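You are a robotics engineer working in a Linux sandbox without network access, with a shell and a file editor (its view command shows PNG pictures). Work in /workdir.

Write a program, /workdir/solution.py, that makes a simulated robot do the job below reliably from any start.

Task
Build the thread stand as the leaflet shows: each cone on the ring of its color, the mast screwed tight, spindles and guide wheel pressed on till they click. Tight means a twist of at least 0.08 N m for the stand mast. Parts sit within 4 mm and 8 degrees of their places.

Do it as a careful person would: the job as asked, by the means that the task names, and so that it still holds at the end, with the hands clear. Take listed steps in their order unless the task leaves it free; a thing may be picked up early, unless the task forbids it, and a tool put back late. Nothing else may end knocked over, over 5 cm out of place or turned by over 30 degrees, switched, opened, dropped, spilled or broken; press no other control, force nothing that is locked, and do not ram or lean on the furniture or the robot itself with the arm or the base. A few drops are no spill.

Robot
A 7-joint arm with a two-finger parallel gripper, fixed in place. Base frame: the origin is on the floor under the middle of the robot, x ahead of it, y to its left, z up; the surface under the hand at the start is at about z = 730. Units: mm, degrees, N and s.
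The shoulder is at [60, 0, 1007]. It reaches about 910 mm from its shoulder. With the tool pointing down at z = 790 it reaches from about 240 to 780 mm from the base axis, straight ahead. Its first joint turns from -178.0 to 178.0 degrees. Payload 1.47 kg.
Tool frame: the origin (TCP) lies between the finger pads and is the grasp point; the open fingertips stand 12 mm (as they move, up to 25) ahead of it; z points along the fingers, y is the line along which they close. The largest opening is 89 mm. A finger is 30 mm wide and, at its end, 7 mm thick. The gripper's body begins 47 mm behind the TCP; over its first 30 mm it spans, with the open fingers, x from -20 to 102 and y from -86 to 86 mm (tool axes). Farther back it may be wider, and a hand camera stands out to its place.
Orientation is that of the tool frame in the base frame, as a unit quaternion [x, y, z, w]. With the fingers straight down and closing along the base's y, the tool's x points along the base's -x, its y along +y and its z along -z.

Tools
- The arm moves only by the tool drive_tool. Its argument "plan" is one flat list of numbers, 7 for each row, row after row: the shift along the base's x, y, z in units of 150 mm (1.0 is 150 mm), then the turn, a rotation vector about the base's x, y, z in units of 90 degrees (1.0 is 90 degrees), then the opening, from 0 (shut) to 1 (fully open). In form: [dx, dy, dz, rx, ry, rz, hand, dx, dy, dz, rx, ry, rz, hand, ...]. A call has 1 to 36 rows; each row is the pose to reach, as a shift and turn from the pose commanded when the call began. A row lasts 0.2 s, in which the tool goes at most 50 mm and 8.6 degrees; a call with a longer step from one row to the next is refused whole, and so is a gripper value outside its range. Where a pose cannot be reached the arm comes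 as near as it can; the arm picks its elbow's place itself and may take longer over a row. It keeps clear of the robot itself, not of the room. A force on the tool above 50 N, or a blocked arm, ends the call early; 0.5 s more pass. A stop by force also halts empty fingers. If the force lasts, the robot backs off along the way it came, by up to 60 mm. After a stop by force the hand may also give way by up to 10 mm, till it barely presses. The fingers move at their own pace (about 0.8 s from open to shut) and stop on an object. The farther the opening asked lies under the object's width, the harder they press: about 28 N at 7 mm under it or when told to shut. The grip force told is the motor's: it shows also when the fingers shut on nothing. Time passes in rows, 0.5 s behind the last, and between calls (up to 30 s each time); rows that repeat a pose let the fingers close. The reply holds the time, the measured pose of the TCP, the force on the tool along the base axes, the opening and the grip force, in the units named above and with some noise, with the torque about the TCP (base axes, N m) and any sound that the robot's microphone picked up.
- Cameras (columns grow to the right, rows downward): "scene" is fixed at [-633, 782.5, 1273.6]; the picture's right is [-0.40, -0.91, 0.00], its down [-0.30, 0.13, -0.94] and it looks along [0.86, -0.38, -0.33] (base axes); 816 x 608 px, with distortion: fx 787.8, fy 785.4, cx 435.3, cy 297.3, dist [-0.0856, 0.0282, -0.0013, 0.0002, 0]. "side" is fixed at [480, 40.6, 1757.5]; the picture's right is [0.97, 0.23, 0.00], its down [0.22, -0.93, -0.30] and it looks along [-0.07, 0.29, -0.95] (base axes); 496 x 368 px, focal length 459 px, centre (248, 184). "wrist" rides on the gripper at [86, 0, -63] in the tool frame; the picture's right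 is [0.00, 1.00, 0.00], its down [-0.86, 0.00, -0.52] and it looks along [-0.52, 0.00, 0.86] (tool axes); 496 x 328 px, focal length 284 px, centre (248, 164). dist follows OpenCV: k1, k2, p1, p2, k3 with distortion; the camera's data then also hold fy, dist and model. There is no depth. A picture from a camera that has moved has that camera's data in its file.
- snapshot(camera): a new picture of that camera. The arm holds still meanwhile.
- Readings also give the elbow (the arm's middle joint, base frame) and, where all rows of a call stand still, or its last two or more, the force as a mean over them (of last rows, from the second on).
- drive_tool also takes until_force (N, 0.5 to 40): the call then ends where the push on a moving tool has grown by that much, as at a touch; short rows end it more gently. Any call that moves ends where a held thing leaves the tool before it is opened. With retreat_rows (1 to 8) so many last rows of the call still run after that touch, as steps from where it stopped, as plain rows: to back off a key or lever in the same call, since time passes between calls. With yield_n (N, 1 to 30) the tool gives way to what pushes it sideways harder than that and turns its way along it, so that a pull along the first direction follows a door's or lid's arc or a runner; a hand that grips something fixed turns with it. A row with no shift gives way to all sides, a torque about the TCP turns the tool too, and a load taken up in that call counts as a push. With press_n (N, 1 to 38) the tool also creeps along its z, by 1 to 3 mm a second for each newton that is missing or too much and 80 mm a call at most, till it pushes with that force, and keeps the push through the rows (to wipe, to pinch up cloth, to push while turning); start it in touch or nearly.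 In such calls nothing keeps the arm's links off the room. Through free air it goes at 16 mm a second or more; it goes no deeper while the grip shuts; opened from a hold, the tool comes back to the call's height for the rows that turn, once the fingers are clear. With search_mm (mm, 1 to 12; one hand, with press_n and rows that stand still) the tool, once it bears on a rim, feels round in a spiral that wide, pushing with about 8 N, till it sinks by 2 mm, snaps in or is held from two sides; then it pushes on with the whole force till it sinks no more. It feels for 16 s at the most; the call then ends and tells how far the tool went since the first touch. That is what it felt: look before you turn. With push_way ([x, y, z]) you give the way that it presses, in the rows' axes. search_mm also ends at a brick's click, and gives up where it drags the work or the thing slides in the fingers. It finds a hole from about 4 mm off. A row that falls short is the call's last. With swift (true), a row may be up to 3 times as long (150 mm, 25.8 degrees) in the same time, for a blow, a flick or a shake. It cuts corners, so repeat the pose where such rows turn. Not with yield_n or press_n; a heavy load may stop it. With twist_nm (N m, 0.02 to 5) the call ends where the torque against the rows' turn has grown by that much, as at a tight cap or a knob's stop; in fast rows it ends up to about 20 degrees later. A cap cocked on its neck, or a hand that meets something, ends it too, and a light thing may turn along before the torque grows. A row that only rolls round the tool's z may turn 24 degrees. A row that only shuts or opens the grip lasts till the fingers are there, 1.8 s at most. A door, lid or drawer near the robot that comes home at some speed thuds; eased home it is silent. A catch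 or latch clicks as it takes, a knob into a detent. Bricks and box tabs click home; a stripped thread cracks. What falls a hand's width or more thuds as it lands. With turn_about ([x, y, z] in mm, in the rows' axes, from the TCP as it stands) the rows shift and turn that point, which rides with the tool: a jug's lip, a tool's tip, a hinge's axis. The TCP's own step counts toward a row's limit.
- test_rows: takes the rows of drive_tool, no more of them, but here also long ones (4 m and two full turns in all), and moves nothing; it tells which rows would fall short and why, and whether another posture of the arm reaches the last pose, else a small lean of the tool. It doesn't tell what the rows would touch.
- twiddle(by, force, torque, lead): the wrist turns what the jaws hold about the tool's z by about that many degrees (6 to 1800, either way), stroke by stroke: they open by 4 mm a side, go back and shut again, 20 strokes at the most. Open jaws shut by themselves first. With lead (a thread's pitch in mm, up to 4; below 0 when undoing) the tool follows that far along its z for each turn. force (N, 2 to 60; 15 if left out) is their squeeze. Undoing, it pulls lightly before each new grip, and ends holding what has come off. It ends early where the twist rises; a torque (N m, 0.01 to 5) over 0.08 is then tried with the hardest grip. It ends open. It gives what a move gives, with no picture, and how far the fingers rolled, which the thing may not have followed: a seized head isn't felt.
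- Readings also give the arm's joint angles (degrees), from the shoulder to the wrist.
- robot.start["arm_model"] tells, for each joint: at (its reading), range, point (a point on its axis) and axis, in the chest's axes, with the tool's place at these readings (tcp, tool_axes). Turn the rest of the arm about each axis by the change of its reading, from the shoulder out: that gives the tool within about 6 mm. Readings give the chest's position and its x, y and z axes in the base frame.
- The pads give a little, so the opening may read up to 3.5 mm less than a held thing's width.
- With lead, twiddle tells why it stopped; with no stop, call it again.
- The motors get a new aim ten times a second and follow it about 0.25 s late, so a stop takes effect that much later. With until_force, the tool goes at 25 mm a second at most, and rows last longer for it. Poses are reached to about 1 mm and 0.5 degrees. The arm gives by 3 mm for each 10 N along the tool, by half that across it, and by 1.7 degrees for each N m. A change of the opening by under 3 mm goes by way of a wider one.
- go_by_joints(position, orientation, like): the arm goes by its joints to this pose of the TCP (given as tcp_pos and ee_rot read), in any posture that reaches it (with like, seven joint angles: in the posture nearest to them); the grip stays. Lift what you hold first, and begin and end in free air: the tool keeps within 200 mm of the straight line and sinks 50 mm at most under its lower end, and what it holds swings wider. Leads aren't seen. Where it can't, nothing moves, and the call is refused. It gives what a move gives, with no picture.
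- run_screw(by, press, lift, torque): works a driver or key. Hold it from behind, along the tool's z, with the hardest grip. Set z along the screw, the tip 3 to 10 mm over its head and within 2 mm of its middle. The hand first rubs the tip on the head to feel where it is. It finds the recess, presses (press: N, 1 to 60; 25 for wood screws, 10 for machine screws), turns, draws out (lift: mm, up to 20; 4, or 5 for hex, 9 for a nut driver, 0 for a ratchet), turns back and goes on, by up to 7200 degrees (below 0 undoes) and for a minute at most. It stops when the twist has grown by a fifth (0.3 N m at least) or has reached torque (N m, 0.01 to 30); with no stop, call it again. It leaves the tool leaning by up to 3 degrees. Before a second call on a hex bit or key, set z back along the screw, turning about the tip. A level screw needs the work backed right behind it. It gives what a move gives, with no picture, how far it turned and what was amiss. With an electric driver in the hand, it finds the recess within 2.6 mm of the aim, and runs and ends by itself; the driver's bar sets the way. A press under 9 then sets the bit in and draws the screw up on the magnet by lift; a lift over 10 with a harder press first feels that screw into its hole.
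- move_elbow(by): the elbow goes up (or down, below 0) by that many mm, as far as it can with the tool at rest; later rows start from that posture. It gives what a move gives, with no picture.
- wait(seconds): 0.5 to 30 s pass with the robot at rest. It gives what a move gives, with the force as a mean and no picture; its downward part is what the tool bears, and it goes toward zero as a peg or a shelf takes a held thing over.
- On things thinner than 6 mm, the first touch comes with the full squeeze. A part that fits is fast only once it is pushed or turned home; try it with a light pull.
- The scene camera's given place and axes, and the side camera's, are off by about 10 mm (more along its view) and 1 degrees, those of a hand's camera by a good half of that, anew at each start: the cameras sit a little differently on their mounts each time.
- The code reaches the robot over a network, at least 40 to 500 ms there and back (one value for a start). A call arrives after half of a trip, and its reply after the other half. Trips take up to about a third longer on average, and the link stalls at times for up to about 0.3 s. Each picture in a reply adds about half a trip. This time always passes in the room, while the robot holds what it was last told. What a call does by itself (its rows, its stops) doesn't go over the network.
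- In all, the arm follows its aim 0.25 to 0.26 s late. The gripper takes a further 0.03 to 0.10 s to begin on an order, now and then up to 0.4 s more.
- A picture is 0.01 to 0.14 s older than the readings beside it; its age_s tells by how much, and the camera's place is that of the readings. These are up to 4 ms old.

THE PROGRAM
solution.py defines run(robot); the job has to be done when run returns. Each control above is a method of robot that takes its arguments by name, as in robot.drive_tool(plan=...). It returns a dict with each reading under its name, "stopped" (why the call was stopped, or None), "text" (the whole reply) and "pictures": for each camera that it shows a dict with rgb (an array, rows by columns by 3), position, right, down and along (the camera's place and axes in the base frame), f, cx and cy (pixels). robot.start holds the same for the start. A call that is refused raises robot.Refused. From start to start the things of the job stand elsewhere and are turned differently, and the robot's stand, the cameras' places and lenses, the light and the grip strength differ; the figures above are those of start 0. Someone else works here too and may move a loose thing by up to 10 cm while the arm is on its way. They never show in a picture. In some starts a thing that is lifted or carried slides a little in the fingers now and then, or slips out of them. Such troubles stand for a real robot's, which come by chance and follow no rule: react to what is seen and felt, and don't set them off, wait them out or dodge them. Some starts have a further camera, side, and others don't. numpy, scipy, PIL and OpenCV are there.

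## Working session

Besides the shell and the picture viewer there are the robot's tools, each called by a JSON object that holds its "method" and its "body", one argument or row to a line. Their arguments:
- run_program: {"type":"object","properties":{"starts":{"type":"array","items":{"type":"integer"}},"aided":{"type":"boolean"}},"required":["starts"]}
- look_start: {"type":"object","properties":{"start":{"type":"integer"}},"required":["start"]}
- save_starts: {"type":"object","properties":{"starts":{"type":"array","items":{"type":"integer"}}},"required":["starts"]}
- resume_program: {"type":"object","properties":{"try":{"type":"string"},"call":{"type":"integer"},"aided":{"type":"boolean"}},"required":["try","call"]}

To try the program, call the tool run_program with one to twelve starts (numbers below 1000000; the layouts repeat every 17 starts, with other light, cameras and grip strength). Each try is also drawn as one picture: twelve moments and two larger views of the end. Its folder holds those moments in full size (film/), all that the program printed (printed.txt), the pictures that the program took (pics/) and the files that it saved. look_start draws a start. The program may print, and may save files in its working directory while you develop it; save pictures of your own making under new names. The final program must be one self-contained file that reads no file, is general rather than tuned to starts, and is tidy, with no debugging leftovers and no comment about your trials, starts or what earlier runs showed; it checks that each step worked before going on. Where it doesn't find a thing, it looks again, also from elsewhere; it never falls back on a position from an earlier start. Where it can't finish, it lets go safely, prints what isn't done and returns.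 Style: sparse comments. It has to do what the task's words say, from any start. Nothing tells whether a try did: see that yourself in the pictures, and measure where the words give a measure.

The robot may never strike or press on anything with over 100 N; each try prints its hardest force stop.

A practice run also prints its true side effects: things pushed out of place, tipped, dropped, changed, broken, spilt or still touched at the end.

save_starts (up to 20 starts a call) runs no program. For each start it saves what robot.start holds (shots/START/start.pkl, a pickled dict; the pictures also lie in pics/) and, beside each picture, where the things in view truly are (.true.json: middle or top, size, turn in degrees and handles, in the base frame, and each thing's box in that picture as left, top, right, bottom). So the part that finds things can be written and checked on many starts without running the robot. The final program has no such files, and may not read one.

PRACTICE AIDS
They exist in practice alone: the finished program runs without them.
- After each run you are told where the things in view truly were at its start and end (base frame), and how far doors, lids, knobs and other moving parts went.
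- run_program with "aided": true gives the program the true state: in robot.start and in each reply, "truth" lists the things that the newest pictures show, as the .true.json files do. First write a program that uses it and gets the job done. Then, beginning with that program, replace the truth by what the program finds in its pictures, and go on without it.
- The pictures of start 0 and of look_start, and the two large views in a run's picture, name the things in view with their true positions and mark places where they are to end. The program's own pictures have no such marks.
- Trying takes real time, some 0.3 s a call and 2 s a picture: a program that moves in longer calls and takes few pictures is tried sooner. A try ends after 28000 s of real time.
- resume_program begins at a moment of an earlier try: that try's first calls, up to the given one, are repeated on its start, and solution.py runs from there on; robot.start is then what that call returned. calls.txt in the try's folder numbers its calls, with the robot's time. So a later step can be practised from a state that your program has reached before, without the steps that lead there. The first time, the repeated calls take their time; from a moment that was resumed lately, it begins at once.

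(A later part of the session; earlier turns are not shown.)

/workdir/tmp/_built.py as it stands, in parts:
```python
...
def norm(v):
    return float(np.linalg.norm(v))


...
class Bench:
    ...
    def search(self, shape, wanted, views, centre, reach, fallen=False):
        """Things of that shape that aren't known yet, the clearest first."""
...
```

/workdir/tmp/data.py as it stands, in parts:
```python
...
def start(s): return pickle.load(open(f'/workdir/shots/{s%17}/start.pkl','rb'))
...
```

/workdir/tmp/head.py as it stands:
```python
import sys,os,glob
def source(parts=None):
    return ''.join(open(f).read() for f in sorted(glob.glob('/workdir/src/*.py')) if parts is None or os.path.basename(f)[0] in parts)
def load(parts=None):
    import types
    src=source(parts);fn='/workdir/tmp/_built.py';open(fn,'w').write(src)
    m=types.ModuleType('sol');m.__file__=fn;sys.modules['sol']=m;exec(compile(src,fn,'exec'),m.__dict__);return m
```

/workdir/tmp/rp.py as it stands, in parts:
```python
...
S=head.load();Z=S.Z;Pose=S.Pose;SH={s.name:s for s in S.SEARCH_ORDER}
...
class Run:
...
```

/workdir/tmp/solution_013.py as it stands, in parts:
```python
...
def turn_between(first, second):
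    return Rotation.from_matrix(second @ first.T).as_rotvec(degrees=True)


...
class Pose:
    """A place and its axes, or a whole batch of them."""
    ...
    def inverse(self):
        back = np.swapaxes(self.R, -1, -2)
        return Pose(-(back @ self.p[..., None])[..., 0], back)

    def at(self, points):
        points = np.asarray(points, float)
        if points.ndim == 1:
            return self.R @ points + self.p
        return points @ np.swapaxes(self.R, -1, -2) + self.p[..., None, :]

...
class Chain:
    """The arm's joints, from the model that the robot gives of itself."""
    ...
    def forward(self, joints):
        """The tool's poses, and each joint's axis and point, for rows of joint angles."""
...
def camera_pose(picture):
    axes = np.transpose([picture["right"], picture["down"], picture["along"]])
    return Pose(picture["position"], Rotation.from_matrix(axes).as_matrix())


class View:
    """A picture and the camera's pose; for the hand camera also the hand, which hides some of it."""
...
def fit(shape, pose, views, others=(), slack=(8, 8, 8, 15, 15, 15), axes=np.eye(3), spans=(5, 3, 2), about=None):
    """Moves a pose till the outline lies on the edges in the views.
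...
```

```bash
cd /workdir && cat > tmp/t19.py <<'E'
import pickle, sys, numpy as np
sys.path.insert(0,'/workdir')
import importlib.util
spec=importlib.util.spec_from_file_location('s','/workdir/tmp/solution_013.py'); S=importlib.util.module_from_spec(spec); spec.loader.exec_module(S)
d=pickle.load(open('/workdir/runs/015_start22/exp.pkl','rb'))
log=d['log']
print(log[0]['snap'].keys(), log[0]['pic'].keys())
print(d['start']['tcp_pos'], d['start']['ee_rot'], d['pic0'])
np.set_printoptions(precision=2,suppress=True,linewidth=200)
base=S.Pose(*d['base'])
nominal=S.Pose([86,0,-63], np.eye(3))
for e in log:
    cam=S.camera_pose(e['pic'])
    tool=S.Pose(e['drive'][0],e['drive'][1])
    if e['tag']=='look':
        c0,t0=cam,tool
        v=S.View(e['pic'],cam,d['white'])
        b0=S.fit(S.BASE,base,[v],slack=(9,9,9,3,3,9),spans=(12,6,3,2))
        b0=S.fit(S.BASE,b0,[v],slack=(9,9,9,3,3,9),spans=(3,2,2))
        ch=S.Chain(d['start'])
        j0=ch.forward(e['drive'][2][None])[0][0]
    v=S.View(e['pic'],cam,d['white'])
    b=S.fit(S.BASE,b0,[v],slack=(9,9,9,.01,.01,.01),spans=(4,3,2,2))
    m=tool.inverse()@cam
    j=ch.forward(e['drive'][2][None])[0][0]
    print(f"{e['tag']:7s} cmd",e['cmd'],'tcp',tool.p-t0.p,'cam',cam.p-c0.p,'joint',j.p-j0.p,'base err',b.p-b0.p,'mount',m.p,'rot',S.turn_between(t0.R,tool.R),S.turn_between(c0.R,cam.R))
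E
python3 tmp/t19.py
```

```text
dict_keys(['stopped', 'text', 'taken']) dict_keys(['position', 'right', 'down', 'along', 'f', 'cx', 'cy', 'age_s', 'rgb'])
[323.6, 386.6, 1059.6] [0.0, 1.0, 0.0, 0.0] {'position': array([ 236.5,  387. , 1122.2]), 'right': array([5.e-04, 1.e+00, 7.e-04]), 'down': array([ 8.562e-01, -8.000e-04,  5.166e-01]), 'along': array([ 5.166e-01,  3.000e-04, -8.562e-01]), 'f': 284.5, 'cx': 248.0, 'cy': 164.0, 'age_s': 0.028}
look    cmd [0. 0. 0.] tcp [0. 0. 0.] cam [0. 0. 0.] joint [0. 0. 0.] base err [ 0. -0. -0.] mount [ 85.42  -0.45 -63.56] rot [0. 0. 0.] [0. 0. 0.]
again   cmd [0. 0. 0.] tcp [0. 0. 0.] cam [0.  0.  0.1] joint [0. 0. 0.] base err [ 0.01 -0.    0.04] mount [ 85.46  -0.45 -63.65] rot [0. 0. 0.] [ 0.   -0.01  0.01]
nudge   cmd [0.  0.  0.1] tcp [0.1 0.  0.4] cam [0.  0.  0.3] joint [0.33 0.68 1.56] base err [-0.03 -0.06 -0.02] mount [ 85.29  -0.46 -63.5 ] rot [0. 0. 0.] [ 0.01 -0.03  0.01]
nudge   cmd [0. 0. 0.] tcp [1.2 0.5 0.5] cam [1.1 0.6 0.1] joint [1.2  1.03 0.64] base err [ 0.13  0.03 -0.19] mount [ 85.2   -0.56 -63.21] rot [0. 0. 0.] [-0.01 -0.03 -0.  ]
nudge   cmd [0.  0.  0.1] tcp [1.2 0.4 0.5] cam [1.1 0.5 0.1] joint [1.16 1.02 1.32] base err [ 0.17  0.   -0.14] mount [ 85.2   -0.56 -63.21] rot [0. 0. 0.] [-0.   -0.03 -0.01]
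nudge   cmd [0. 0. 0.] tcp [1.2 0.4 0.5] cam [1.1 0.5 0.1] joint [1.2  1.03 0.64] base err [ 0.15 -0.04 -0.15] mount [ 85.2   -0.56 -63.21] rot [0. 0. 0.] [-0.01 -0.03 -0.01]
nudge   cmd [0.  0.  0.1] tcp [ 1.6  1.9 -0.5] cam [ 1.6  2.  -1. ] joint [ 1.9   1.86 -0.12] base err [ 0.03  0.17 -0.24] mount [ 85.26  -0.55 -63.08] rot [0. 0. 0.] [0.   0.   0.01]
nudge   cmd [0. 0. 0.] tcp [ 1.6  1.8 -0.4] cam [ 1.6  2.  -0.9] joint [1.86 1.85 0.57] base err [ 0.05  0.25 -0.25] mount [ 85.27  -0.65 -63.08] rot [0. 0. 0.] [ 0.01 -0.01  0.  ]
nudge   cmd [0.  0.  0.1] tcp [0.6 1.4 0.6] cam [0.4 1.4 0.2] joint [0.64 1.65 0.52] base err [-0.13 -0.05 -0.16] mount [ 85.1   -0.47 -63.25] rot [0. 0. 0.] [-0.01 -0.03 -0.01]
nudge   cmd [0. 0. 0.] tcp [ 1.3  1.7 -0.4] cam [ 1.   1.6 -0.7] joint [1.52 1.76 0.29] base err [-0.04 -0.07 -0.22] mount [ 85.03  -0.39 -63.38] rot [0. 0. 0.] [ 0.   -0.01 -0.01]
still   cmd [0. 0. 0.] tcp [1.2 1.6 0.1] cam [ 1.   1.5 -0.5] joint [1.48 1.75 0.98] base err [-0.01 -0.07 -0.45] mount [ 85.02  -0.37 -63.06] rot [0. 0. 0.] [-0.   -0.03 -0.01]
still   cmd [0. 0. 0.] tcp [1.2 1.6 0.1] cam [ 1.   1.5 -0.5] joint [1.48 1.75 0.98] base err [-0.01 -0.07 -0.41] mount [ 85.02  -0.37 -63.06] rot [0. 0. 0.] [ 0.   -0.03 -0.01]
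updown  cmd [0. 0. 0.] tcp [ 2.6  1.1 -0.1] cam [ 2.3  1.1 -0.6] joint [2.5  0.7  0.05] base err [-0.01  0.08 -0.09] mount [ 84.97  -0.48 -63.19] rot [0. 0. 0.] [-0.   -0.02  0.01]
updown  cmd [0. 0. 0.] tcp [1.2 0.  0. ] cam [ 1.2  0.2 -0.4] joint [1.54 0.67 1.11] base err [ 0.1   0.1  -0.19] mount [ 85.31  -0.65 -63.17] rot [0. 0. 0.] [-0.   -0.01 -0.01]
updown  cmd [0. 0. 0.] tcp [2.  1.7 0.3] cam [1.9 1.5 0. ] joint [2.47 1.02 0.92] base err [-0.08  0.14 -0.22] mount [ 85.21  -0.26 -63.32] rot [0. 0. 0.] [-0.01 -0.01 -0.01]
updown  cmd [0. 0. 0.] tcp [ 0.8  0.8 -0.1] cam [ 0.8  1.  -0.4] joint [ 0.92  0.85 -0.04] base err [ 0.04  0.3  -0.2 ] mount [ 85.34  -0.65 -63.27] rot [0. 0. 0.] [-0.   -0.01 -0.02]
step    cmd [0.5 0.  0. ] tcp [1.9 1.4 0. ] cam [ 1.6  1.6 -0.2] joint [2.17 1.65 0.6 ] base err [-0.01  0.33 -0.13] mount [ 85.09  -0.68 -63.46] rot [0. 0. 0.] [ 0.01 -0.03 -0.  ]
step    cmd [1. 0. 0.] tcp [3.1 0.7 0. ] cam [ 3.   0.9 -0.1] joint [3.18 1.26 0.88] base err [-0.01  0.25  0.04] mount [ 85.31  -0.66 -63.49] rot [0. 0. 0.] [ 0.02 -0.02 -0.  ]
step    cmd [0. 0. 0.] tcp [1.9 1.3 0.2] cam [ 1.7  1.3 -0.1] joint [2.17 1.65 0.6 ] base err [0.07 0.03 0.01] mount [ 85.13  -0.33 -63.34] rot [-0.02 -0.    0.11] [ 0.   -0.03  0.01]
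step    cmd [0.  0.5 0. ] tcp [ 0.9  1.8 -0.2] cam [ 1.1  1.6 -0.5] joint [0.77 2.17 0.04] base err [ 0.07 -0.02 -0.22] mount [ 85.49  -0.09 -63.22] rot [-0.02 -0.    0.11] [-0.02  0.    0.02]
step    cmd [0. 1. 0.] tcp [ 0.8  2.7 -0.1] cam [ 0.8  2.5 -0.3] joint [1.14 2.79 0.99] base err [ 0.09  0.08 -0.15] mount [ 85.33  -0.11 -63.38] rot [-0.02 -0.    0.11] [-0.   -0.01  0.01]
step    cmd [0. 0. 0.] tcp [1.3 1.2 0. ] cam [ 1.2  1.4 -0.3] joint [1.37 0.84 0.83] base err [ 0.06  0.12 -0.18] mount [ 85.25  -0.66 -63.3 ] rot [0. 0. 0.] [ 0.01 -0.02 -0.01]
press   cmd [0. 0. 0.] tcp [ 0.9  1.3 -4.1] cam [ 0.8  1.4 -4.7] joint [ 0.66  1.57 -4.07] base err [ 0.19  0.04 -0.4 ] mount [ 85.13  -0.56 -63.02] rot [0. 0. 0.] [-0.01 -0.02  0.01]
press   cmd [0. 0. 0.] tcp [ 0.8  1.7 -8.5] cam [ 0.8  1.4 -8.8] joint [ 0.86  1.46 -8.5 ] base err [ 0.06  0.06 -0.1 ] mount [ 85.29  -0.15 -63.29] rot [0. 0. 0.] [ 0.01 -0.01 -0.  ]
press   cmd [0. 0. 0.] tcp [  0.7   1.4 -12.5] cam [  0.7   1.5 -12.9] joint [  1.03   1.54 -11.73] base err [ 0.1  0.  -0.2] mount [ 85.3   -0.55 -63.18] rot [0. 0. 0.] [-0.01 -0.01 -0.01]
up      cmd [ 0.  0. 20.] tcp [0.5 1.5 7.2] cam [0.5 1.6 6.8] joint [0.8  1.24 7.73] base err [-0.01  0.19 -0.12] mount [ 85.3   -0.41 -63.18] rot [-0.02 -0.    0.11] [ 0.   -0.02 -0.  ]
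look    cmd [0. 0. 0.] tcp [0. 0. 0.] cam [0. 0. 0.] joint [0. 0. 0.] base err [ 0. -0. -0.] mount [ 86.93  -0.23 -62.97] rot [0. 0. 0.] [0. 0. 0.]
again   cmd [0. 0. 0.] tcp [0. 0. 0.] cam [-0.1  0.   0. ] joint [0. 0. 0.] base err [-0.08 -0.02  0.  ] mount [ 86.99  -0.31 -62.97] rot [0. 0. 0.] [ 0.   -0.   -0.01]
nudge   cmd [0.  0.  0.1] tcp [-0.2  0.  -0.1] cam [-0.1  0.   0. ] joint [-0.18  0.74  0.73] base err [-0.05 -0.04 -0.04] mount [ 86.87  -0.38 -63.07] rot [-0.   -0.   -0.15] [ 0.01 -0.   -0.02]
nudge   cmd [0. 0. 0.] tcp [-0.2  0.  -0.1] cam [-0.1  0.   0. ] joint [-0.14  0.77  0.04] base err [-0.06 -0.04 -0.02] mount [ 86.87  -0.38 -63.07] rot [-0.   -0.   -0.15] [ 0.01 -0.   -0.02]
nudge   cmd [0.  0.  0.1] tcp [-0.2  0.1 -0.1] cam [-0.1  0.   0. ] joint [-0.14  0.77  0.04] base err [-0.05 -0.05 -0.  ] mount [ 86.79  -0.44 -63.07] rot [-0.   -0.   -0.15] [ 0.01 -0.   -0.02]
nudge   cmd [0. 0. 0.] tcp [-0.2  0.  -0.1] cam [-0.1  0.   0. ] joint [-0.14  0.77  0.04] base err [-0.06 -0.04 -0.04] mount [ 86.87  -0.38 -63.07] rot [-0.   -0.   -0.15] [ 0.01 -0.   -0.02]
nudge   cmd [0.  0.  0.1] tcp [-0.2  0.  -0.1] cam [-0.1  0.   0. ] joint [-0.14  0.77  0.04] base err [-0.06 -0.04 -0.03] mount [ 86.87  -0.38 -63.07] rot [-0.   -0.   -0.15] [ 0.01 -0.   -0.02]
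nudge   cmd [0. 0. 0.] tcp [-0.2  0.1 -0.1] cam [-0.1  0.   0. ] joint [-0.14  0.77  0.04] base err [-0.06 -0.04 -0.03] mount [ 86.79  -0.44 -63.07] rot [-0.   -0.   -0.15] [ 0.01 -0.   -0.02]
nudge   cmd [0.  0.  0.1] tcp [-0.2  0.  -0.1] cam [-0.1  0.   0. ] joint [-0.14  0.77  0.04] base err [-0.06 -0.04 -0.02] mount [ 86.87  -0.38 -63.07] rot [-0.   -0.   -0.15] [ 0.01 -0.   -0.02]
nudge   cmd [0. 0. 0.] tcp [-0.2  0.  -0.1] cam [-0.1  0.   0. ] joint [-0.14  0.77  0.04] base err [-0.06 -0.04 -0.01] mount [ 86.87  -0.38 -63.07] rot [-0.   -0.   -0.15] [ 0.01 -0.   -0.02]
still   cmd [0. 0. 0.] tcp [-0.2  0.1 -0.1] cam [-0.1  0.1  0. ] joint [-0.14  0.77  0.04] base err [-0.06  0.04 -0.  ] mount [ 86.87  -0.38 -63.07] rot [-0.   -0.   -0.15] [ 0.01 -0.   -0.02]
still   cmd [0. 0. 0.] tcp [-0.2  0.  -0.1] cam [-0.1  0.   0. ] joint [-0.14  0.77  0.04] base err [-0.06 -0.04 -0.03] mount [ 86.87  -0.38 -63.07] rot [-0.   -0.   -0.15] [ 0.01 -0.   -0.02]
updown  cmd [0. 0. 0.] tcp [-0.2  0.2 -0.7] cam [-0.5  0.2 -0.7] joint [-0.19  0.81 -0.43] base err [-0.47 -0.04  0.02] mount [ 87.1   -0.7  -62.97] rot [-0.   -0.   -0.15] [-0.   -0.   -0.03]
updown  cmd [0. 0. 0.] tcp [-0.7 -0.1 -0.7] cam [-1.  -0.1 -0.7] joint [-0.57 -0.06 -0.36] base err [-0.39 -0.06 -0.02] mount [ 87.1   -0.7  -62.97] rot [-0.   -0.   -0.15] [-0.   -0.   -0.03]
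updown  cmd [0. 0. 0.] tcp [ 0.3  0.1 -1.1] cam [ 0.   0.1 -1.1] joint [ 0.22  0.9  -0.73] base err [-0.43 -0.08  0.  ] mount [ 87.1   -0.7  -62.97] rot [-0.   -0.   -0.15] [-0.01  0.   -0.04]
updown  cmd [0. 0. 0.] tcp [-0.3 -0.1  0.1] cam [-0.4 -0.2  0.1] joint [ 0.02 -0.41  0.57] base err [-0.2  -0.07  0.13] mount [ 86.9   -0.6  -62.97] rot [-0.   -0.   -0.15] [-0.02  0.01 -0.03]
step    cmd [0.5 0.  0. ] tcp [0.5 0.3 0.2] cam [0.5 0.1 0. ] joint [0.94 0.14 0.67] base err [-0.13 -0.05 -0.13] mount [ 86.77  -0.58 -62.77] rot [-0.   -0.   -0.15] [ 0.01 -0.   -0.03]
step    cmd [1. 0. 0.] tcp [0.5 0.2 0.2] cam [0.5 0.1 0. ] joint [0.94 0.14 0.67] base err [-0.11 -0.05 -0.12] mount [ 86.85  -0.52 -62.77] rot [-0.   -0.   -0.15] [ 0.01 -0.01 -0.03]
step    cmd [0. 0. 0.] tcp [0.5 0.2 0.2] cam [0.5 0.1 0. ] joint [0.94 0.14 0.67] base err [-0.11 -0.04 -0.13] mount [ 86.85  -0.52 -62.77] rot [-0.   -0.   -0.15] [ 0.01 -0.01 -0.03]
step    cmd [0.  0.5 0. ] tcp [0.5 0.2 0.2] cam [0.5 0.1 0. ] joint [0.94 0.14 0.67] base err [-0.11 -0.04 -0.13] mount [ 86.85  -0.52 -62.77] rot [-0.   -0.   -0.15] [ 0.01 -0.01 -0.03]
step    cmd [0. 1. 0.] tcp [0.3 1.3 0.1] cam [0.  1.1 0.1] joint [0.15 1.6  0.66] base err [-0.07  0.03 -0.01] mount [ 86.94  -0.82 -62.97] rot [-0.   -0.   -0.15] [ 0.01 -0.02 -0.  ]
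step    cmd [0. 0. 0.] tcp [-0.5 -0.3  0.2] cam [-0.5 -0.4  0.1] joint [-0.49 -0.5   0.51] base err [-0.11 -0.11  0.02] mount [ 86.85  -0.52 -62.87] rot [-0.   -0.   -0.15] [ 0.   -0.02 -0.05]
press   cmd [0. 0. 0.] tcp [-0.5  0.1 -3.9] cam [-0.4 -0.1 -3.9] joint [-0.44  0.98 -3.75] base err [-0.24  0.21 -0.07] mount [ 86.71  -0.5  -62.97] rot [-0.   -0.   -0.15] [ 0.02  0.02 -0.03]
press   cmd [0. 0. 0.] tcp [-0.7 -0.2 -7.5] cam [-0.7 -0.1 -7.3] joint [-0.62  0.42 -7.41] base err [-0.22  0.14  0.19] mount [ 87.01  -0.4  -63.17] rot [-0.   -0.   -0.15] [-0.01  0.01 -0.04]
press   cmd [0. 0. 0.] tcp [ -0.4  -0.2 -10.9] cam [ -0.5  -0.1 -10.9] joint [ -0.49   0.69 -10.33] base err [-0.08  0.24 -0.  ] mount [ 87.07  -0.48 -62.97] rot [-0.   -0.   -0.15] [ 0.02 -0.01 -0.04]
up      cmd [ 0.  0. 20.] tcp [-0.9 -0.2  8.5] cam [-1.  -0.4  8.5] joint [-0.82  0.43  8.58] base err [-0.27 -0.16  0.1 ] mount [ 86.82  -0.66 -62.97] rot [-0.   -0.   -0.15] [ 0.01 -0.03 -0.04]
```

```bash
cd /workdir && cat tmp/t18.py tmp/rp.py tmp/tail.py; cat > tmp/t20.py <<'E'
import pickle, sys, numpy as np
import importlib.util
spec=importlib.util.spec_from_file_location('s','/workdir/tmp/solution_013.py'); S=importlib.util.module_from_spec(spec); spec.loader.exec_module(S)
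d=pickle.load(open('/workdir/runs/015_start22/exp.pkl','rb'))
np.set_printoptions(precision=2,suppress=True,linewidth=200)
from scipy.spatial.transform import Rotation as R
t=S.Pose(d['start']['tcp_pos'],R.from_quat(d['start']['ee_rot']).as_matrix())
print('start',d['pic0']['position']-t.at([86,0,-63]))
for e in d['log'][::4]:
    cam=S.camera_pose(e['pic']); tool=S.Pose(e['drive'][0],e['drive'][1])
    print(e['tag'],cam.p-tool.at([86,0,-63]), tool.p, tool.R[:,0], tool.R[:,2])
E
python3 tmp/t20.py
```

```text
from rp import *
np.set_printoptions(precision=2)
for name in sys.argv[1:]:
    r=Run(name);D=[];last=None
    for l in r.trace:
        if m:=re.search(r'\[([-\d.]+), ([-\d.]+), ([-\d.]+)\] F',l): last=np.array(m.groups(),float)
        if m:=re.search(r'  pic (\d+) ',l):
            p=json.load(open(r.files[int(m.group(1))].replace('.png','.json')));hand=S.camera_pose(p)@r.stated.inverse();D.append(np.r_[hand.local(last),last-hand.p])
    D=np.array(D);print(name,r.stated.p,'in tool',D[:,:3].mean(0),D[:,:3].std(0),'in world',D[:,3:].mean(0),D[:,3:].std(0))
    print(D[[0,1,2,20,40]][:,:3].ravel())
import sys;sys.path.insert(0,'/workdir/tmp')
import head,json,glob,re,cv2,numpy as np,pickle,os
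np.set_printoptions(precision=1,suppress=True,linewidth=200)
S=head.load();Z=S.Z;Pose=S.Pose;SH={s.name:s for s in S.SEARCH_ORDER}
def pic(f):
    d=json.load(open(f.replace('.png','.json')));d['rgb']=cv2.imread(f)[...,::-1].copy()
    for a,b in(('f','fx'),('f','focal')):
        if a not in d and b in d: d[a]=d[b]
    return d
class Run:
    def __init__(s,name):
        s.dir='/workdir/runs/'+name;s.files=sorted(glob.glob(s.dir+'/pics/*_wrist.png'),key=lambda f:int(os.path.basename(f).split('_')[0]))
        s.trace=open(s.dir+'/trace.txt').read().split('\n');s.gap={};gap=89
        for l in s.trace:
            if m:=re.search(r' gap ([\d.]+) J3',l): gap=float(m.group(1))
            if m:=re.search(r'  pic (\d+) ',l): s.gap[int(m.group(1))]=gap
        s.ev=pickle.load(open(s.dir+'/events.pkl','rb')) if os.path.exists(s.dir+'/events.pkl') else None
        if s.ev: s.stated=Pose(*s.ev['stated']);s.mount=Pose(*s.ev['mount']);s.white=s.ev['white'];return
        st=pickle.load(open('/workdir/shots/%d/start.pkl'%(int(name.split('start')[1])%17),'rb'))
        s.stated=Pose(st['tcp_pos'],S.Chain(st).tool.R).inverse()@S.camera_pose(st['pictures']['wrist'])
        l=[l for l in s.trace if 'calibrated' in l][-1];a,b=[np.array(x.split(),float) for x in re.findall(r'\[([^\]]*)\]',l)[:2]]
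        s.mount=Pose(s.stated.at(a),S.turn(b)@s.stated.R);s.white=1.
    def view(s,n,mount=None):
        p=pic(s.files[n]);hand=S.camera_pose(p)@s.stated.inverse();v=S.View(p,hand@(mount or s.mount),s.white,hand,s.gap.get(n,89));v.n=n;return v
def draw(view,items,scale=2,crop=None):
    im=cv2.resize(np.clip(view.rgb,0,255).astype(np.uint8),None,fx=scale,fy=scale,interpolation=cv2.INTER_CUBIC)[...,::-1].copy()
    for shape,pose,col in items:
        for q in view.project(shape.outline(pose,view.camera.p)[0]): cv2.circle(im,tuple(np.round(((q+.5)*scale-.5)*16).astype(int)),16,col,-1,cv2.LINE_AA,4)
    if crop is not None:
        c=((view.project(crop[0])+.5)*scale).astype(int);r=crop[1]*scale;im=cv2.copyMakeBorder(im,r,r,r,r,cv2.BORDER_CONSTANT);c=c.clip(0,np.array(im.shape[1::-1])-2*r);im=im[c[1]:c[1]+2*r,c[0]:c[0]+2*r]
    return im
def held(x,z,lean): return Pose([x,0,z],S.frame(np.array([np.sin(np.radians(lean)),0,-np.cos(np.radians(lean))])))

def bench(r,e):
    P=lambda x:None if x is None else Pose(*x)
    b=S.Bench(P(e['base']));b.board,b.rack,b.leaflet=P(e['board']),P(e['rack']),P(e['leaflet'])
    for t in e['things']:
        th=S.Thing(SH[t['name']],P(t['pose']));th.held,th.home,th.lost,th.perched,th.fastened,th.width,th.vn=P(t['held']),P(t['home']),t['lost'],t['perched'],t['fastened'],t['width'],t['views'];b.things.append(th)
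    return b
def builder(r,e):
    import types
    b=S.Builder.__new__(S.Builder);st=pickle.load(open('/workdir/shots/0/start.pkl','rb'))
    b.arm=S.Arm(types.SimpleNamespace(start={**st,'stopped':None,'text':''}));b.arm.joints=e['joints'];b.arm.aim=b.arm.tool=Pose(*e['aim']);b.barred=[];b.carried=[];b.base_moved=b.watching=False;b.done=e['done'];b.mount=r.mount
    b.bench=bench(r,e);b.planner=S.Planner(b.arm,b.bench);b.planner.ceiling=-99;return b


# ---- development tail
import pickle as _pk, traceback as _tb, time as _time
_log = open('trace.txt', 'w')
_clock = [0.0, 0, 0]
def _say(*a):
    _log.write('%6.1f #%d ' % (_clock[0], _clock[1]) + ' '.join(str(x) for x in a) + '\n'); _log.flush()
def _f(p):
    return '[%.1f %.1f %.1f] tilt %.1f@%d' % (*p.p, p.tilt, bearing(p.axis))
def _h(p):
    return '[%.1f %.1f %.1f] lean %.1f' % (*p.p, np.degrees(np.arctan2(p.axis[0], -p.axis[2])))
class _Proxy:
    def __init__(s, r): s.r, s.start, s.Refused = r, r.start, r.Refused
    def __getattr__(s, name):
        def call(**k):
            who = '<'.join([f.name for f in _tb.extract_stack() if f.name not in ('call', 'inner', '<listcomp>', '<genexpr>')][::-1][:4])
            try: out = getattr(s.r, name)(**k)
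            except s.Refused as e:
                _say('  REFUSED', name, e); raise
            _clock[1] += 1; _clock[0] = out.get('clock', _clock[0]) or _clock[0]
            if name == 'snapshot': _clock[2] += 1; _say('  pic', _clock[2], who)
            elif name == 'test_rows':
                if 'would fall short' in out: _say('  TEST', out.get('text', '')[:400])
            else:
                heard = [l for l in out['text'].split('\n') if 'heard' in l or 'reach' in l]
                _say('  ', name[:5], len(k.get('plan', [])) // 7, {a: b for a, b in k.items() if a not in ('plan', 'push_way', 'position', 'orientation', 'like')} or '', who, out['tcp_pos'], 'F', out['contact_force'], 'gap', out['finger_gap'], 'J3 %d J7 %d' % (out['joint angles'][2], out['joint angles'][6]), out['stopped'] or '', heard or '')
            return out
        return call
def _hook(cls, name, after, before=None):
    old = getattr(cls, name)
    def inner(s, *a, **k):
        t = _time.process_time()
        if before: before(s, *a, **k)
        try: out = old(s, *a, **k)
        except (Setback, Unfinished) as e:
            _say('!!', name, type(e).__name__, e); raise
        after(s, out, *a, **k)
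        return out
    setattr(cls, name, inner)
def _things(s):
    _say('base', _f(s.bench.base), 'yaw %.1f' % bearing(s.bench.base.R[:, 0]), 'board', _f(s.bench.board), 'yaw %.1f' % bearing(s.bench.board.R[:, 0]), 'leaflet', _f(s.bench.leaflet))
    for t in s.bench.things: _say('   thing', t.shape.name, _f(t.pose), 'mid', t.middle.round(1), 'score %.2f' % t.score)
def _state(s, seat):
    b = s.bench
    _say('==== install', s.done, seat.shape.name)
_hook(Worker, 'get_bearings', lambda s, o: _things(s))
_hook(Worker, 'calibrate', lambda s, o, v: _say('calibrated', (s.stated_mount.inverse() @ s.mount).p.round(1), turn_between(s.stated_mount.R, s.mount.R).round(2), 'base', _f(s.bench.base), 'yaw %.1f' % bearing(s.bench.base.R[:, 0])))
_hook(Worker, 'inspect', lambda s, o, t: _say('inspected', t.shape.name, _f(t.pose), 'mid', t.middle.round(1)))
_hook(Worker, 'measure', lambda s, o, t: _say('measured', _h(t.held)), lambda s, t: _say('held    ', _h(t.held)))
_hook(Worker, 'relocate_base', lambda s, o: _say('RELOCATED base', _f(s.bench.base), 'yaw %.1f' % bearing(s.bench.base.R[:, 0])))
_hook(Worker, 'catch_up', lambda s, o, n: None, lambda s, n: [_say('LOST', t.shape.name, _f(t.pose)) for t in s.bench.things if t.lost])
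_hook(Worker, 'identify', lambda s, o, sh, *a, **k: _say('identify', [x.name for x in sh], k, o, [(t.shape.name, _f(t.pose), round(t.score, 2)) for t in s.bench.things[-1:]]))
_hook(Builder, 'install', lambda s, o, seat: _say('installed', o), _state)
_hook(Builder, 'pick', lambda s, o, t, g: _say('picked', t.shape.name, 'cost %.1f width %.1f gap %.1f tool tilt %d' % (g.cost, g.width, t.width, angle(g.tool.axis, -Z)), _h(t.held)))
_hook(Builder, 'set_down', lambda s, o, t: _say('SET DOWN', t.shape.name, _f(t.pose)))
_hook(Builder, 'confirm', lambda s, o, t, seat: _say('confirm', o, 'lift %.1f' % (t.pose.p[2] - s.bench.base.at(seat.home.p)[2]), 'lost', t.lost))
_hook(Planner, 'seating', lambda s, o, *a: None)
_ev = {'list': []}
def _pp(p): return None if p is None else (p.p, p.R)
def _event(kind):
    def before(s, thing=None, *a, **k):
        b = s.bench
        _ev.update(stated=_pp(s.stated_mount), mount=_pp(s.mount), white=s.white)
        _ev['list'].append(dict(kind=kind, call=_clock[1], pic=_clock[2], base=_pp(b.base), board=_pp(b.board), rack=_pp(b.rack), leaflet=_pp(b.leaflet), done=s.done,
            joints=s.arm.joints, aim=_pp(s.arm.aim), index=b.things.index(thing) if thing in b.things else None,
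            things=[dict(name=t.shape.name, pose=_pp(t.pose), held=_pp(t.held), home=_pp(t.home), lost=t.lost, perched=t.perched, fastened=t.fastened, width=t.width, views=[v.n for v in t.views]) for t in b.things]))
        _pk.dump(_ev, open('events.pkl', 'wb'))
    return before
for _c, _n in ((Worker, 'inspect'), (Worker, 'measure'), (Worker, 'catch_up'), (Builder, 'confirm'), (Builder, 'choose'), (Builder, 'pick'), (Builder, 'set_down'), (Builder, 'withdraw')):
    _hook(_c, _n, lambda *a, **k: None, _event(_n))
_old_init = View.__init__
def _init(s, *a, **k):
    _old_init(s, *a, **k); s.n = _clock[2]
View.__init__ = _init
_run = run
def run(robot):
    t = _time.process_time()
    try: _run(_Proxy(robot))
    except Exception:
        _say(_tb.format_exc()); print('EXCEPTION', _tb.format_exc()[-600:])
    _say('cpu', _time.process_time() - t)
start [-1.1  0.4 -0.4]
look [-0.78  0.37  0.33] [ 459.9   44.1 1031.1] [0.93 0.1  0.34] [ 0.34  0.04 -0.94]
nudge [-0.88  0.47 -0.07] [ 461.1   44.5 1031.6] [0.93 0.1  0.34] [ 0.34  0.04 -0.94]
nudge [-0.98  0.37 -0.07] [ 460.5   45.5 1031.7] [0.93 0.1  0.34] [ 0.34  0.04 -0.94]
updown [-1.08  0.37 -0.17] [ 462.5   45.2 1031. ] [0.93 0.1  0.34] [ 0.34  0.04 -0.94]
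step [-1.08  0.57  0.13] [ 461.8   45.5 1031.1] [0.93 0.1  0.34] [ 0.34  0.04 -0.94]
step [-0.76  0.02  0.13] [ 460.7   46.8 1031. ] [0.93 0.1  0.34] [ 0.34  0.04 -0.94]
press [-0.78  0.47 -0.07] [ 460.6   45.5 1018.6] [0.93 0.1  0.34] [ 0.34  0.04 -0.94]
nudge [-0.82  0.48  0.06] [ 502.    79.6 1037.2] [-0.59  0.81 -0.01] [ 0.   -0.01 -1.  ]
nudge [-0.82  0.48  0.06] [ 502.    79.6 1037.2] [-0.59  0.81 -0.01] [ 0.   -0.01 -1.  ]
still [-0.82  0.48  0.06] [ 502.    79.7 1037.2] [-0.59  0.81 -0.01] [ 0.   -0.01 -1.  ]
updown [-1.22  0.48 -0.04] [ 502.5   79.7 1036.2] [-0.59  0.81 -0.01] [ 0.   -0.01 -1.  ]
step [-0.92  0.38 -0.24] [ 502.7   79.8 1037.5] [-0.59  0.81 -0.01] [ 0.   -0.01 -1.  ]
press [-0.82  0.28 -0.04] [ 501.7   79.7 1033.4] [-0.59  0.81 -0.01] [ 0.   -0.01 -1.  ]
```

{"method": "save_starts", "body": {
  "starts": [20,22,25,30]
}}

```text
shots/20: start.pkl, pics/000_scene.true.json, pics/000_wrist.true.json, pics/000_side.true.json
shots/22: start.pkl, pics/000_scene.true.json, pics/000_wrist.true.json, pics/000_side.true.json
shots/25: start.pkl, pics/000_scene.true.json, pics/000_wrist.true.json, pics/000_side.true.json
shots/30: start.pkl, pics/000_scene.true.json, pics/000_wrist.true.json, pics/000_side.true.json
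```

```bash
cd /workdir && ls runs | tail -12; ls runs/013_start22 | head; ls shots/22 shots/22/pics; head -c 900 shots/22/pics/*side*.true.json shots/22/pics/*scene*.true.json; grep -n "inspected" runs/013_start22/trace.txt
```

```text
011_start4
011_start5
012_start1
012_start13
012_start3
012_start5
013_start20
013_start22
013_start25
013_start30
014_start22
015_start22
calls.txt
events.pkl
film
film.png
pics
printed.txt
solution.py
trace.txt
shots/22:
pics
start.pkl

shots/22/pics:
000_scene.json
000_scene.png
000_scene.true.json
000_side.json
000_side.png
000_side.true.json
000_wrist.json
000_wrist.png
000_wrist.true.json
==> shots/22/pics/000_side.true.json <==
{"time_s": 0.0, "things": [{"name": "felt pad", "centre": [670.0, 359.0, 742.0], "size": [54.0, 54.0, 10.0], "yaw": 94.0, "tilt": 16, "foot_top_z": [729.0, 755.0], "box": [204, 81, 220, 94]}, {"name": "cone holder", "centre": [484.0, 202.0, 761.0], "size": [30.0, 30.0, 40.0], "yaw": -34.0, "tilt": 0, "foot_top_z": [741.0, 781.0], "box": [202, 144, 211, 157]}, {"name": "gold thread cone", "centre": [574.0, 259.0, 783.0], "size": [56.0, 56.0, 85.0], "yaw": -1.0, "tilt": 0, "foot_top_z": [741.0, 826.0], "box": [205, 107, 222, 130]}, {"name": "cone retainer", "centre": [318.0, -150.0, 737.0], "size": [27.0, 27.0, 14.0], "yaw": -159.0, "tilt": 180, "foot_top_z": [730.0, 744.0], "box": [249, 261, 259, 271]}, {"name": "felt pad", "centre": [353.0, 374.0, 746.0], "size": [54.0, 54.0, 10.0], "yaw": 168.0, "tilt": 24, "foot_top_z": [728.0, 763.0], "box": [132, 138, 148, 155]}, {"name": "cone holde
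==> shots/22/pics/000_scene.true.json <==
{"time_s": 0.0, "things": [{"name": "felt pad", "centre": [670.0, 359.0, 742.0], "size": [54.0, 54.0, 10.0], "yaw": 94.0, "tilt": 16, "foot_top_z": [729.0, 755.0], "box": [178, 413, 233, 446]}, {"name": "cone holder", "centre": [484.0, 202.0, 761.0], "size": [30.0, 30.0, 40.0], "yaw": -34.0, "tilt": 0, "foot_top_z": [741.0, 781.0], "box": [417, 363, 444, 405]}, {"name": "gold thread cone", "centre": [574.0, 259.0, 783.0], "size": [56.0, 56.0, 85.0], "yaw": -1.0, "tilt": 0, "foot_top_z": [741.0, 826.0], "box": [311, 331, 360, 413]}, {"name": "cone retainer", "centre": [318.0, -150.0, 737.0], "size": [27.0, 27.0, 14.0], "yaw": -159.0, "tilt": 180, "foot_top_z": [730.0, 744.0], "box": [623, 311, 643, 326]}, {"name": "felt pad", "centre": [353.0, 374.0, 746.0], "size": [54.0, 54.0, 10.0], "yaw": 168.0, "tilt": 24, "foot_top_z": [728.0, 763.0], "box": [459, 477, 522, 534]}, {"name": "cone hol58:  93.3 #50 inspected spindle [507.1 -99.7 744.0] tilt 0.0@-121 mid [507.1 -99.7 810.5]
114: 150.2 #96 inspected spindle [411.2 -99.4 744.0] tilt 0.0@-31 mid [411.2 -99.4 810.5]
145: 184.2 #123 inspected spindle [459.1 -99.4 744.0] tilt 0.0@-44 mid [459.1 -99.4 810.5]
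181: 225.7 #153 inspected felt pad [667.4 359.4 736.4] tilt 15.9@1 mid [668.8 359.5 741.2]
202: 253.8 #170 inspected felt pad [343.3 217.2 737.4] tilt 16.7@179 mid [341.9 217.3 742.2]
223: 283.3 #187 inspected felt pad [354.1 374.2 740.7] tilt 24.2@179 mid [352.  374.2 745.2]
245: 310.5 #205 inspected cone holder [392.2 301.5 741.0] tilt 0.0@-23 mid [392.2 301.5 761. ]
274: 343.1 #230 inspected cone holder [483.1 202.7 741.0] tilt 0.0@-40 mid [483.1 202.7 761. ]
300: 377.2 #252 inspected cone holder [335.8 -41.0 744.7] tilt 95.0@-178 mid [315.9 -41.5 743. ]
326: 425.0 #275 inspected blue cone [327.0 125.4 759.4] tilt 98.0@177 mid [284.9 127.1 753.5]
356: 474.1 #300 inspected green cone [538.1 335.6 741.0] tilt 0.0@59 mid [538.1 335.6 783.5]
377: 502.7 #317 inspected gold cone [573.6 259.2 741.0] tilt 0.0@-8 mid [573.6 259.2 783.5]
404: 534.8 #340 inspected retainer [532.5 -159.8 741.0] tilt 0.0@-6 mid [ 532.5 -159.8  748. ]
431: 567.5 #363 inspected retainer [657.0 -195.4 738.6] tilt 40.1@1 mid [ 661.5 -195.4  744. ]
453: 608.7 #381 inspected retainer [316.5 -150.0 744.0] tilt 180.0@-115 mid [ 316.5 -150.   737. ]
475: 653.8 #399 inspected retainer [404.8 371.0 754.3] tilt 90.0@-135 mid [399.8 366.1 754.3]
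504: 695.4 #424 inspected mast [594.3 -99.1 741.0] tilt 0.0@-42 mid [594.3 -99.1 836.2]
535: 825.2 #449 inspected guide wheel [557.0 -315.9 739.5] tilt 11.9@-88 mid [ 557.1 -318.4  751.2]
```

```bash
cd /workdir && cat > tmp/t21.py <<'E'
from rp import *
np.set_printoptions(precision=2)
from scipy.spatial.transform import Rotation as R
for st in (20,22,25,30):
    r=Run('013_start%d'%st)
    T={}
    for f in glob.glob('/workdir/shots/%d/pics/*.true.json'%st):
        for t in json.load(open(f))['things']: T[tuple(t['centre'])]=t
    C=np.array(list(T))
    E=[]
    for l in r.trace:
        if m:=re.search(r'inspected .* mid \[([^\]]*)\]',l):
            p=np.array(m.group(1).split(),float);i=np.linalg.norm(C-p,axis=1).argmin()
            if np.linalg.norm(C[i]-p)<4:E.append(p-C[i])
    s=pickle.load(open('/workdir/shots/%d/start.pkl'%st,'rb'))
    t=Pose(s['tcp_pos'],R.from_quat(s['ee_rot']).as_matrix());cam=S.camera_pose(s['pictures']['wrist'])
    print(st,len(E),np.median(E,0),np.std(E,0),'d',cam.p-t.at([86,0,-63]), 'rot', (t.inverse()@cam).R.round(4).ravel(), s['arm_model']['tool_axes'])
d=pickle.load(open('/workdir/runs/015_start22/exp.pkl','rb'))
t=Pose(d['start']['tcp_pos'],R.from_quat(d['start']['ee_rot']).as_matrix());M=t.inverse()@S.camera_pose(d['pic0'])
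for e in d['log'][::5]:
    cam=S.camera_pose(e['pic']); tool=Pose(e['drive'][0],e['drive'][1])
    print(S.turn_between(tool.R,cam.R@M.R.T))
E
cd tmp && python3 t21.py
```

```text
20 16 [1.15 0.2  0.1 ] [0.33 0.29 0.24] d [ 0.4 -0.1 -0.3] rot [-0.   -0.86 -0.52  1.   -0.    0.   -0.   -0.52  0.86] [[-1.0, 0.0007, -0.0004], [0.0007, 1.0, 0.0003], [0.0004, 0.0003, -1.0]]
22 16 [-0.9  0.5  0. ] [0.29 0.24 0.46] d [-1.1  0.4 -0.4] rot [-0.   -0.86 -0.52  1.   -0.    0.   -0.   -0.52  0.86] [[-1.0, -0.0001, 0.0], [-0.0001, 1.0, 0.0], [0.0, 0.0, -1.0]]
25 16 [-0.6   0.75  0.  ] [0.24 0.32 0.32] d [-0.9  0.3 -0.2] rot [-0.   -0.86 -0.52  1.   -0.    0.   -0.   -0.52  0.86] [[-1.0, 0.0002, 0.0], [0.0002, 1.0, 0.0], [0.0, 0.0, -1.0]]
30 16 [0.4  0.55 0.  ] [0.34 0.33 0.24] d [0.  0.7 0.1] rot [-0.   -0.86 -0.52  1.    0.   -0.    0.   -0.52  0.86] [[-1.0, 0.0, -0.0004], [0.0, 1.0, -0.0001], [0.0004, -0.0001, -1.0]]
[0.03 0.03 0.06]
[0.02 0.   0.05]
[ 0.03 -0.    0.05]
[0.03 0.02 0.04]
[ 0.05  0.01 -0.05]
[ 0.05  0.01 -0.05]
[0.03 0.06 0.02]
[0.03 0.06 0.02]
[0.02 0.07 0.01]
[0.03 0.06 0.01]
[0.04 0.06 0.01]
```

```bash
cd /workdir && cat > tmp/t22.py <<'E'
from rp import *
np.set_printoptions(precision=2)
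for name in sys.argv[1:]:
    r=Run(name);A=[];B=[];last=None
    for l in r.trace:
        if m:=re.search(r'\[([-\d.]+), ([-\d.]+), ([-\d.]+)\] F',l): last=np.array(m.groups(),float)
        if m:=re.search(r'  pic (\d+) ',l):
            p=json.load(open(r.files[int(m.group(1))].replace('.png','.json')));cam=S.camera_pose(p);R=cam.R@r.stated.R.T
            A.append(np.c_[R,np.eye(3)]);B.append(cam.p-last)
    A=np.array(A);B=np.array(B)
    x=np.linalg.lstsq(A.reshape(-1,6),B.ravel(),rcond=None)[0];res=B-A@x
    st=int(name.split('start')[1])
    T={}
    for f in glob.glob('/workdir/shots/%d/pics/*.true.json'%st):
        for t in json.load(open(f))['things']: T[tuple(t['centre'])]=t
    C=np.array(list(T));E=[]
    for l in r.trace:
        if m:=re.search(r'inspected .* mid \[([^\]]*)\]',l):
            p=np.array(m.group(1).split(),float);i=np.linalg.norm(C-p,axis=1).argmin()
            if np.linalg.norm(C[i]-p)<4:E.append(p-C[i])
    print(name,'mount',x[:3],'d',x[3:],'res',res.std(0),'err',np.mean(E,0), 'first/last half',res[:len(res)//2].mean(0))
E
cd tmp && python3 t22.py 013_start20 013_start22 013_start25 013_start30 012_start1 012_start13 012_start3 012_start5 011_start4
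```

```text
013_start20 mount [ 86.26  -0.11 -63.04] d [ 0.89  0.   -0.1 ] res [0.23 0.26 0.35] err [1.12 0.25 0.23] first/last half [-0.01  0.   -0.01]
013_start22 mount [ 86.16  -0.04 -63.23] d [-0.87  0.36 -0.22] res [0.22 0.19 0.27] err [-0.96  0.42  0.05] first/last half [-0.06  0.01 -0.05]
013_start25 mount [ 86.18  -0.12 -63.02] d [-0.64  0.5  -0.17] res [0.27 0.23 0.36] err [-0.56  0.68  0.15] first/last half [0.02 0.03 0.07]
013_start30 mount [ 86.25   0.11 -63.14] d [ 0.24  0.64 -0.22] res [0.16 0.16 0.19] err [0.46 0.55 0.2 ] first/last half [-0.02 -0.01 -0.04]
012_start1 mount [ 86.27   0.02 -63.19] d [-0.33  0.81 -0.35] res [0.24 0.19 0.28] err [-0.28  0.83  0.15] first/last half [-0.05 -0.   -0.04]
012_start13 mount [ 86.28  -0.04 -62.94] d [ 0.93 -0.14 -0.17] res [0.22 0.18 0.28] err [ 1.21 -0.04  0.2 ] first/last half [-0.02  0.    0.01]
012_start3 mount [ 86.18  -0.09 -63.21] d [ 0.3   0.69 -0.2 ] res [0.19 0.2  0.22] err [0.25 0.65 0.14] first/last half [ 0.03 -0.   -0.05]
012_start5 mount [ 86.14  -0.09 -63.17] d [ 0.4  -0.59 -0.15] res [0.2  0.15 0.18] err [ 0.38 -0.3   0.5 ] first/last half [-0.02 -0.02 -0.06]
011_start4 mount [ 86.2   -0.09 -63.28] d [-0.5  -0.67 -0.32] res [0.2  0.25 0.23] err [-0.52 -0.6   2.41] first/last half [-0.01 -0.04 -0.02]
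```

```bash
cd /workdir && cat >> tmp/t22.py <<'E'
    who=[l.split()[-1] for l in r.trace if '  pic ' in l]
    import collections
    g=collections.defaultdict(list)
    for w,q in zip(who,res): g[w.split('<')[1]].append(q)
    for k,v in g.items(): print('    ',k,len(v),np.mean(v,0),np.std(v,0),np.abs(v).max(0))
E
cd tmp && python3 t22.py 013_start20 013_start22 013_start25 013_start30
```

```text
013_start20 mount [ 86.26  -0.11 -63.04] d [ 0.89  0.   -0.1 ] res [0.23 0.26 0.35] err [1.12 0.25 0.23] first/last half [-0.01  0.   -0.01]
     look 17 [-0.05 -0.05 -0.08] [0.21 0.28 0.3 ] [0.49 0.73 0.67]
     inspect 19 [ 0.12 -0.03  0.09] [0.21 0.2  0.24] [0.55 0.62 0.55]
     measure 25 [-0.09  0.   -0.18] [0.21 0.25 0.38] [0.44 0.44 1.31]
     confirm 17 [0.05 0.08 0.24] [0.22 0.29 0.3 ] [0.4  0.75 0.81]
013_start22 mount [ 86.16  -0.04 -63.23] d [-0.87  0.36 -0.22] res [0.22 0.19 0.27] err [-0.96  0.42  0.05] first/last half [-0.06  0.01 -0.05]
     look 16 [-0.07 -0.03 -0.07] [0.15 0.11 0.16] [0.42 0.18 0.3 ]
     inspect 18 [-0.03  0.01 -0.06] [0.17 0.23 0.17] [0.48 0.5  0.36]
     measure 24 [-0.01  0.03 -0.07] [0.22 0.18 0.2 ] [0.51 0.53 0.51]
     confirm 17 [ 0.11 -0.02  0.23] [0.27 0.21 0.38] [0.69 0.37 1.1 ]
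013_start25 mount [ 86.18  -0.12 -63.02] d [-0.64  0.5  -0.17] res [0.27 0.23 0.36] err [-0.56  0.68  0.15] first/last half [0.02 0.03 0.07]
     look 20 [ 0.05 -0.04 -0.09] [0.2  0.19 0.23] [0.41 0.36 0.56]
     inspect 19 [-0.07 -0.05 -0.02] [0.19 0.17 0.28] [0.41 0.33 0.58]
     measure 19 [ 0.01 -0.01 -0.05] [0.2  0.18 0.27] [0.52 0.32 0.74]
     confirm 17 [0.   0.11 0.19] [0.41 0.34 0.54] [0.89 1.06 1.5 ]
013_start30 mount [ 86.25   0.11 -63.14] d [ 0.24  0.64 -0.22] res [0.16 0.16 0.19] err [0.46 0.55 0.2 ] first/last half [-0.02 -0.01 -0.04]
     look 16 [-0.02  0.    0.  ] [0.2  0.12 0.17] [0.37 0.33 0.32]
     inspect 17 [-0.02 -0.03  0.03] [0.15 0.14 0.17] [0.29 0.25 0.44]
     measure 17 [-0.02  0.02 -0.02] [0.13 0.16 0.19] [0.26 0.37 0.35]
     confirm 17 [ 0.06  0.   -0.02] [0.14 0.21 0.23] [0.36 0.37 0.61]
```

```bash
cd /workdir && cat tmp/t12.py; echo ------; cat tmp/t16.py; echo -----; cat tmp/head.py tmp/ed.py tmp/mk.py; cat tmp/st.py tmp/tr.sh
```

```text
from t10 import *
import types
def H(p): return '[%.1f %.1f %.1f|%.1f]'%(*p.p,np.degrees(np.arctan2(p.axis[0],-p.axis[2])))
for name in sys.argv[1:]:
    r=Run(name);recal(r);E=r.ev['list'];print(name);last=None
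    for k,e in enumerate(E):
        if e['kind']=='measure':
            v=r.view(e['pic']+1);b=builder(r,e);t=b.bench.things[e['index']];h0=t.held
            if E[k-1]['kind']=='measure' and last is not None: t.held=last
            b.picture=lambda:v;h=t.held;b.measure(t);last=t.held
            print('  ',e['done'],t.shape.name[:8],'prior',H(h),'old',H(Pose(*E[k+1]['things'][e['index']]['held'])),'new',H(t.held),'%.2f'%S.match(t.shape,v.hand@t.held,[v]))
------
from rp import *
for name in sys.argv[1:]:
    r=Run(name);E=r.ev['list'];out=[]
    for k,e in enumerate(E):
        if e['kind']=='measure' and E[k-1]['kind']=='pick':
            t=e['things'][e['index']];h=Pose(*t['held']);h2=Pose(*E[k+1]['things'][e['index']]['held']);sh=SH[t['name']]
            if h.tilt>170: d=h2.at(sh.middle)-h.at(sh.middle);out.append('%s(%.1f %.1f %.1f)'%(t['name'][-4:],*d))
    print(name,(r.stated.inverse()@r.mount).p,r.mount.p,' '.join(out))
-----
import sys,os,glob
def source(parts=None):
    return ''.join(open(f).read() for f in sorted(glob.glob('/workdir/src/*.py')) if parts is None or os.path.basename(f)[0] in parts)
def load(parts=None):
    import types
    src=source(parts);fn='/workdir/tmp/_built.py';open(fn,'w').write(src)
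    m=types.ModuleType('sol');m.__file__=fn;sys.modules['sol']=m;exec(compile(src,fn,'exec'),m.__dict__);return m
def sub(p,a,b,n=1):
    s=open(p).read();assert s.count(a)>=1,(p,a[:50]);open(p,'w').write(s.replace(a,b) if n==0 else s.replace(a,b,n))
def between(p,a,b,new):
    s=open(p).read();i=s.index(a);j=s.index(b,i);open(p,'w').write(s[:i]+new+s[j:])
A,B,C,D,E,F=['/workdir/src/'+x for x in('a_geometry.py','b_arm.py','c_pictures.py','d_bench.py','e_plans.py','f_job.py')]
import sys;sys.path.insert(0,'/workdir/tmp');import head
s=head.source()
if 'dev' in sys.argv: s+=open('/workdir/tmp/tail.py').read()
open('/workdir/solution.py','w').write(s)
import re,sys,glob,numpy as np
for f in sys.argv[1:]:
    print(f);prev=None;out=[]
    for l in open(f+'/trace.txt'):
        if '==== install' in l: out.append('\n '+l.split('install')[1].strip()+':')
        m=re.search(r'\[([-\d.]+), ([-\d.]+), ([-\d.]+)\] F \[([-\d.]+), ([-\d.]+), ([-\d.]+)\]',l)
        if 'measured' in l and 'stopped' not in l: out.append('m'+re.search(r'\[(\S+) ',l).group(1)+'/'+l.split()[-1])
        if m:
            v=np.array(m.groups(),float)
            if 'align<enter' in l: out.append('a')
            if 'press<push' in l and 'drive 10' in l: d=v[:3]-prev[:3];out.append('P(%.1f,%.1f,%.0f|%.0f,%.0f,%.0f)'%(*d,*v[3:]))
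            if 'snap' in l: out.append('snap')
            prev=v
        if 'confirm True' in l or 'confirm False' in l: out.append(l.split('confirm')[1].split('lost')[0].strip())
    print(' '.join(out))
#!/bin/bash
# tr.sh run [from-regex to-regex] : trace without the moves
grep -v '^ *[0-9.]* #[0-9]*    *\(drive\|pic\)' /workdir/runs/$1/trace.txt | grep -v '!! install\| held  ' | sed 's/np.float64//g; s/  */ /g' | cut -c1-${W:-170}
```

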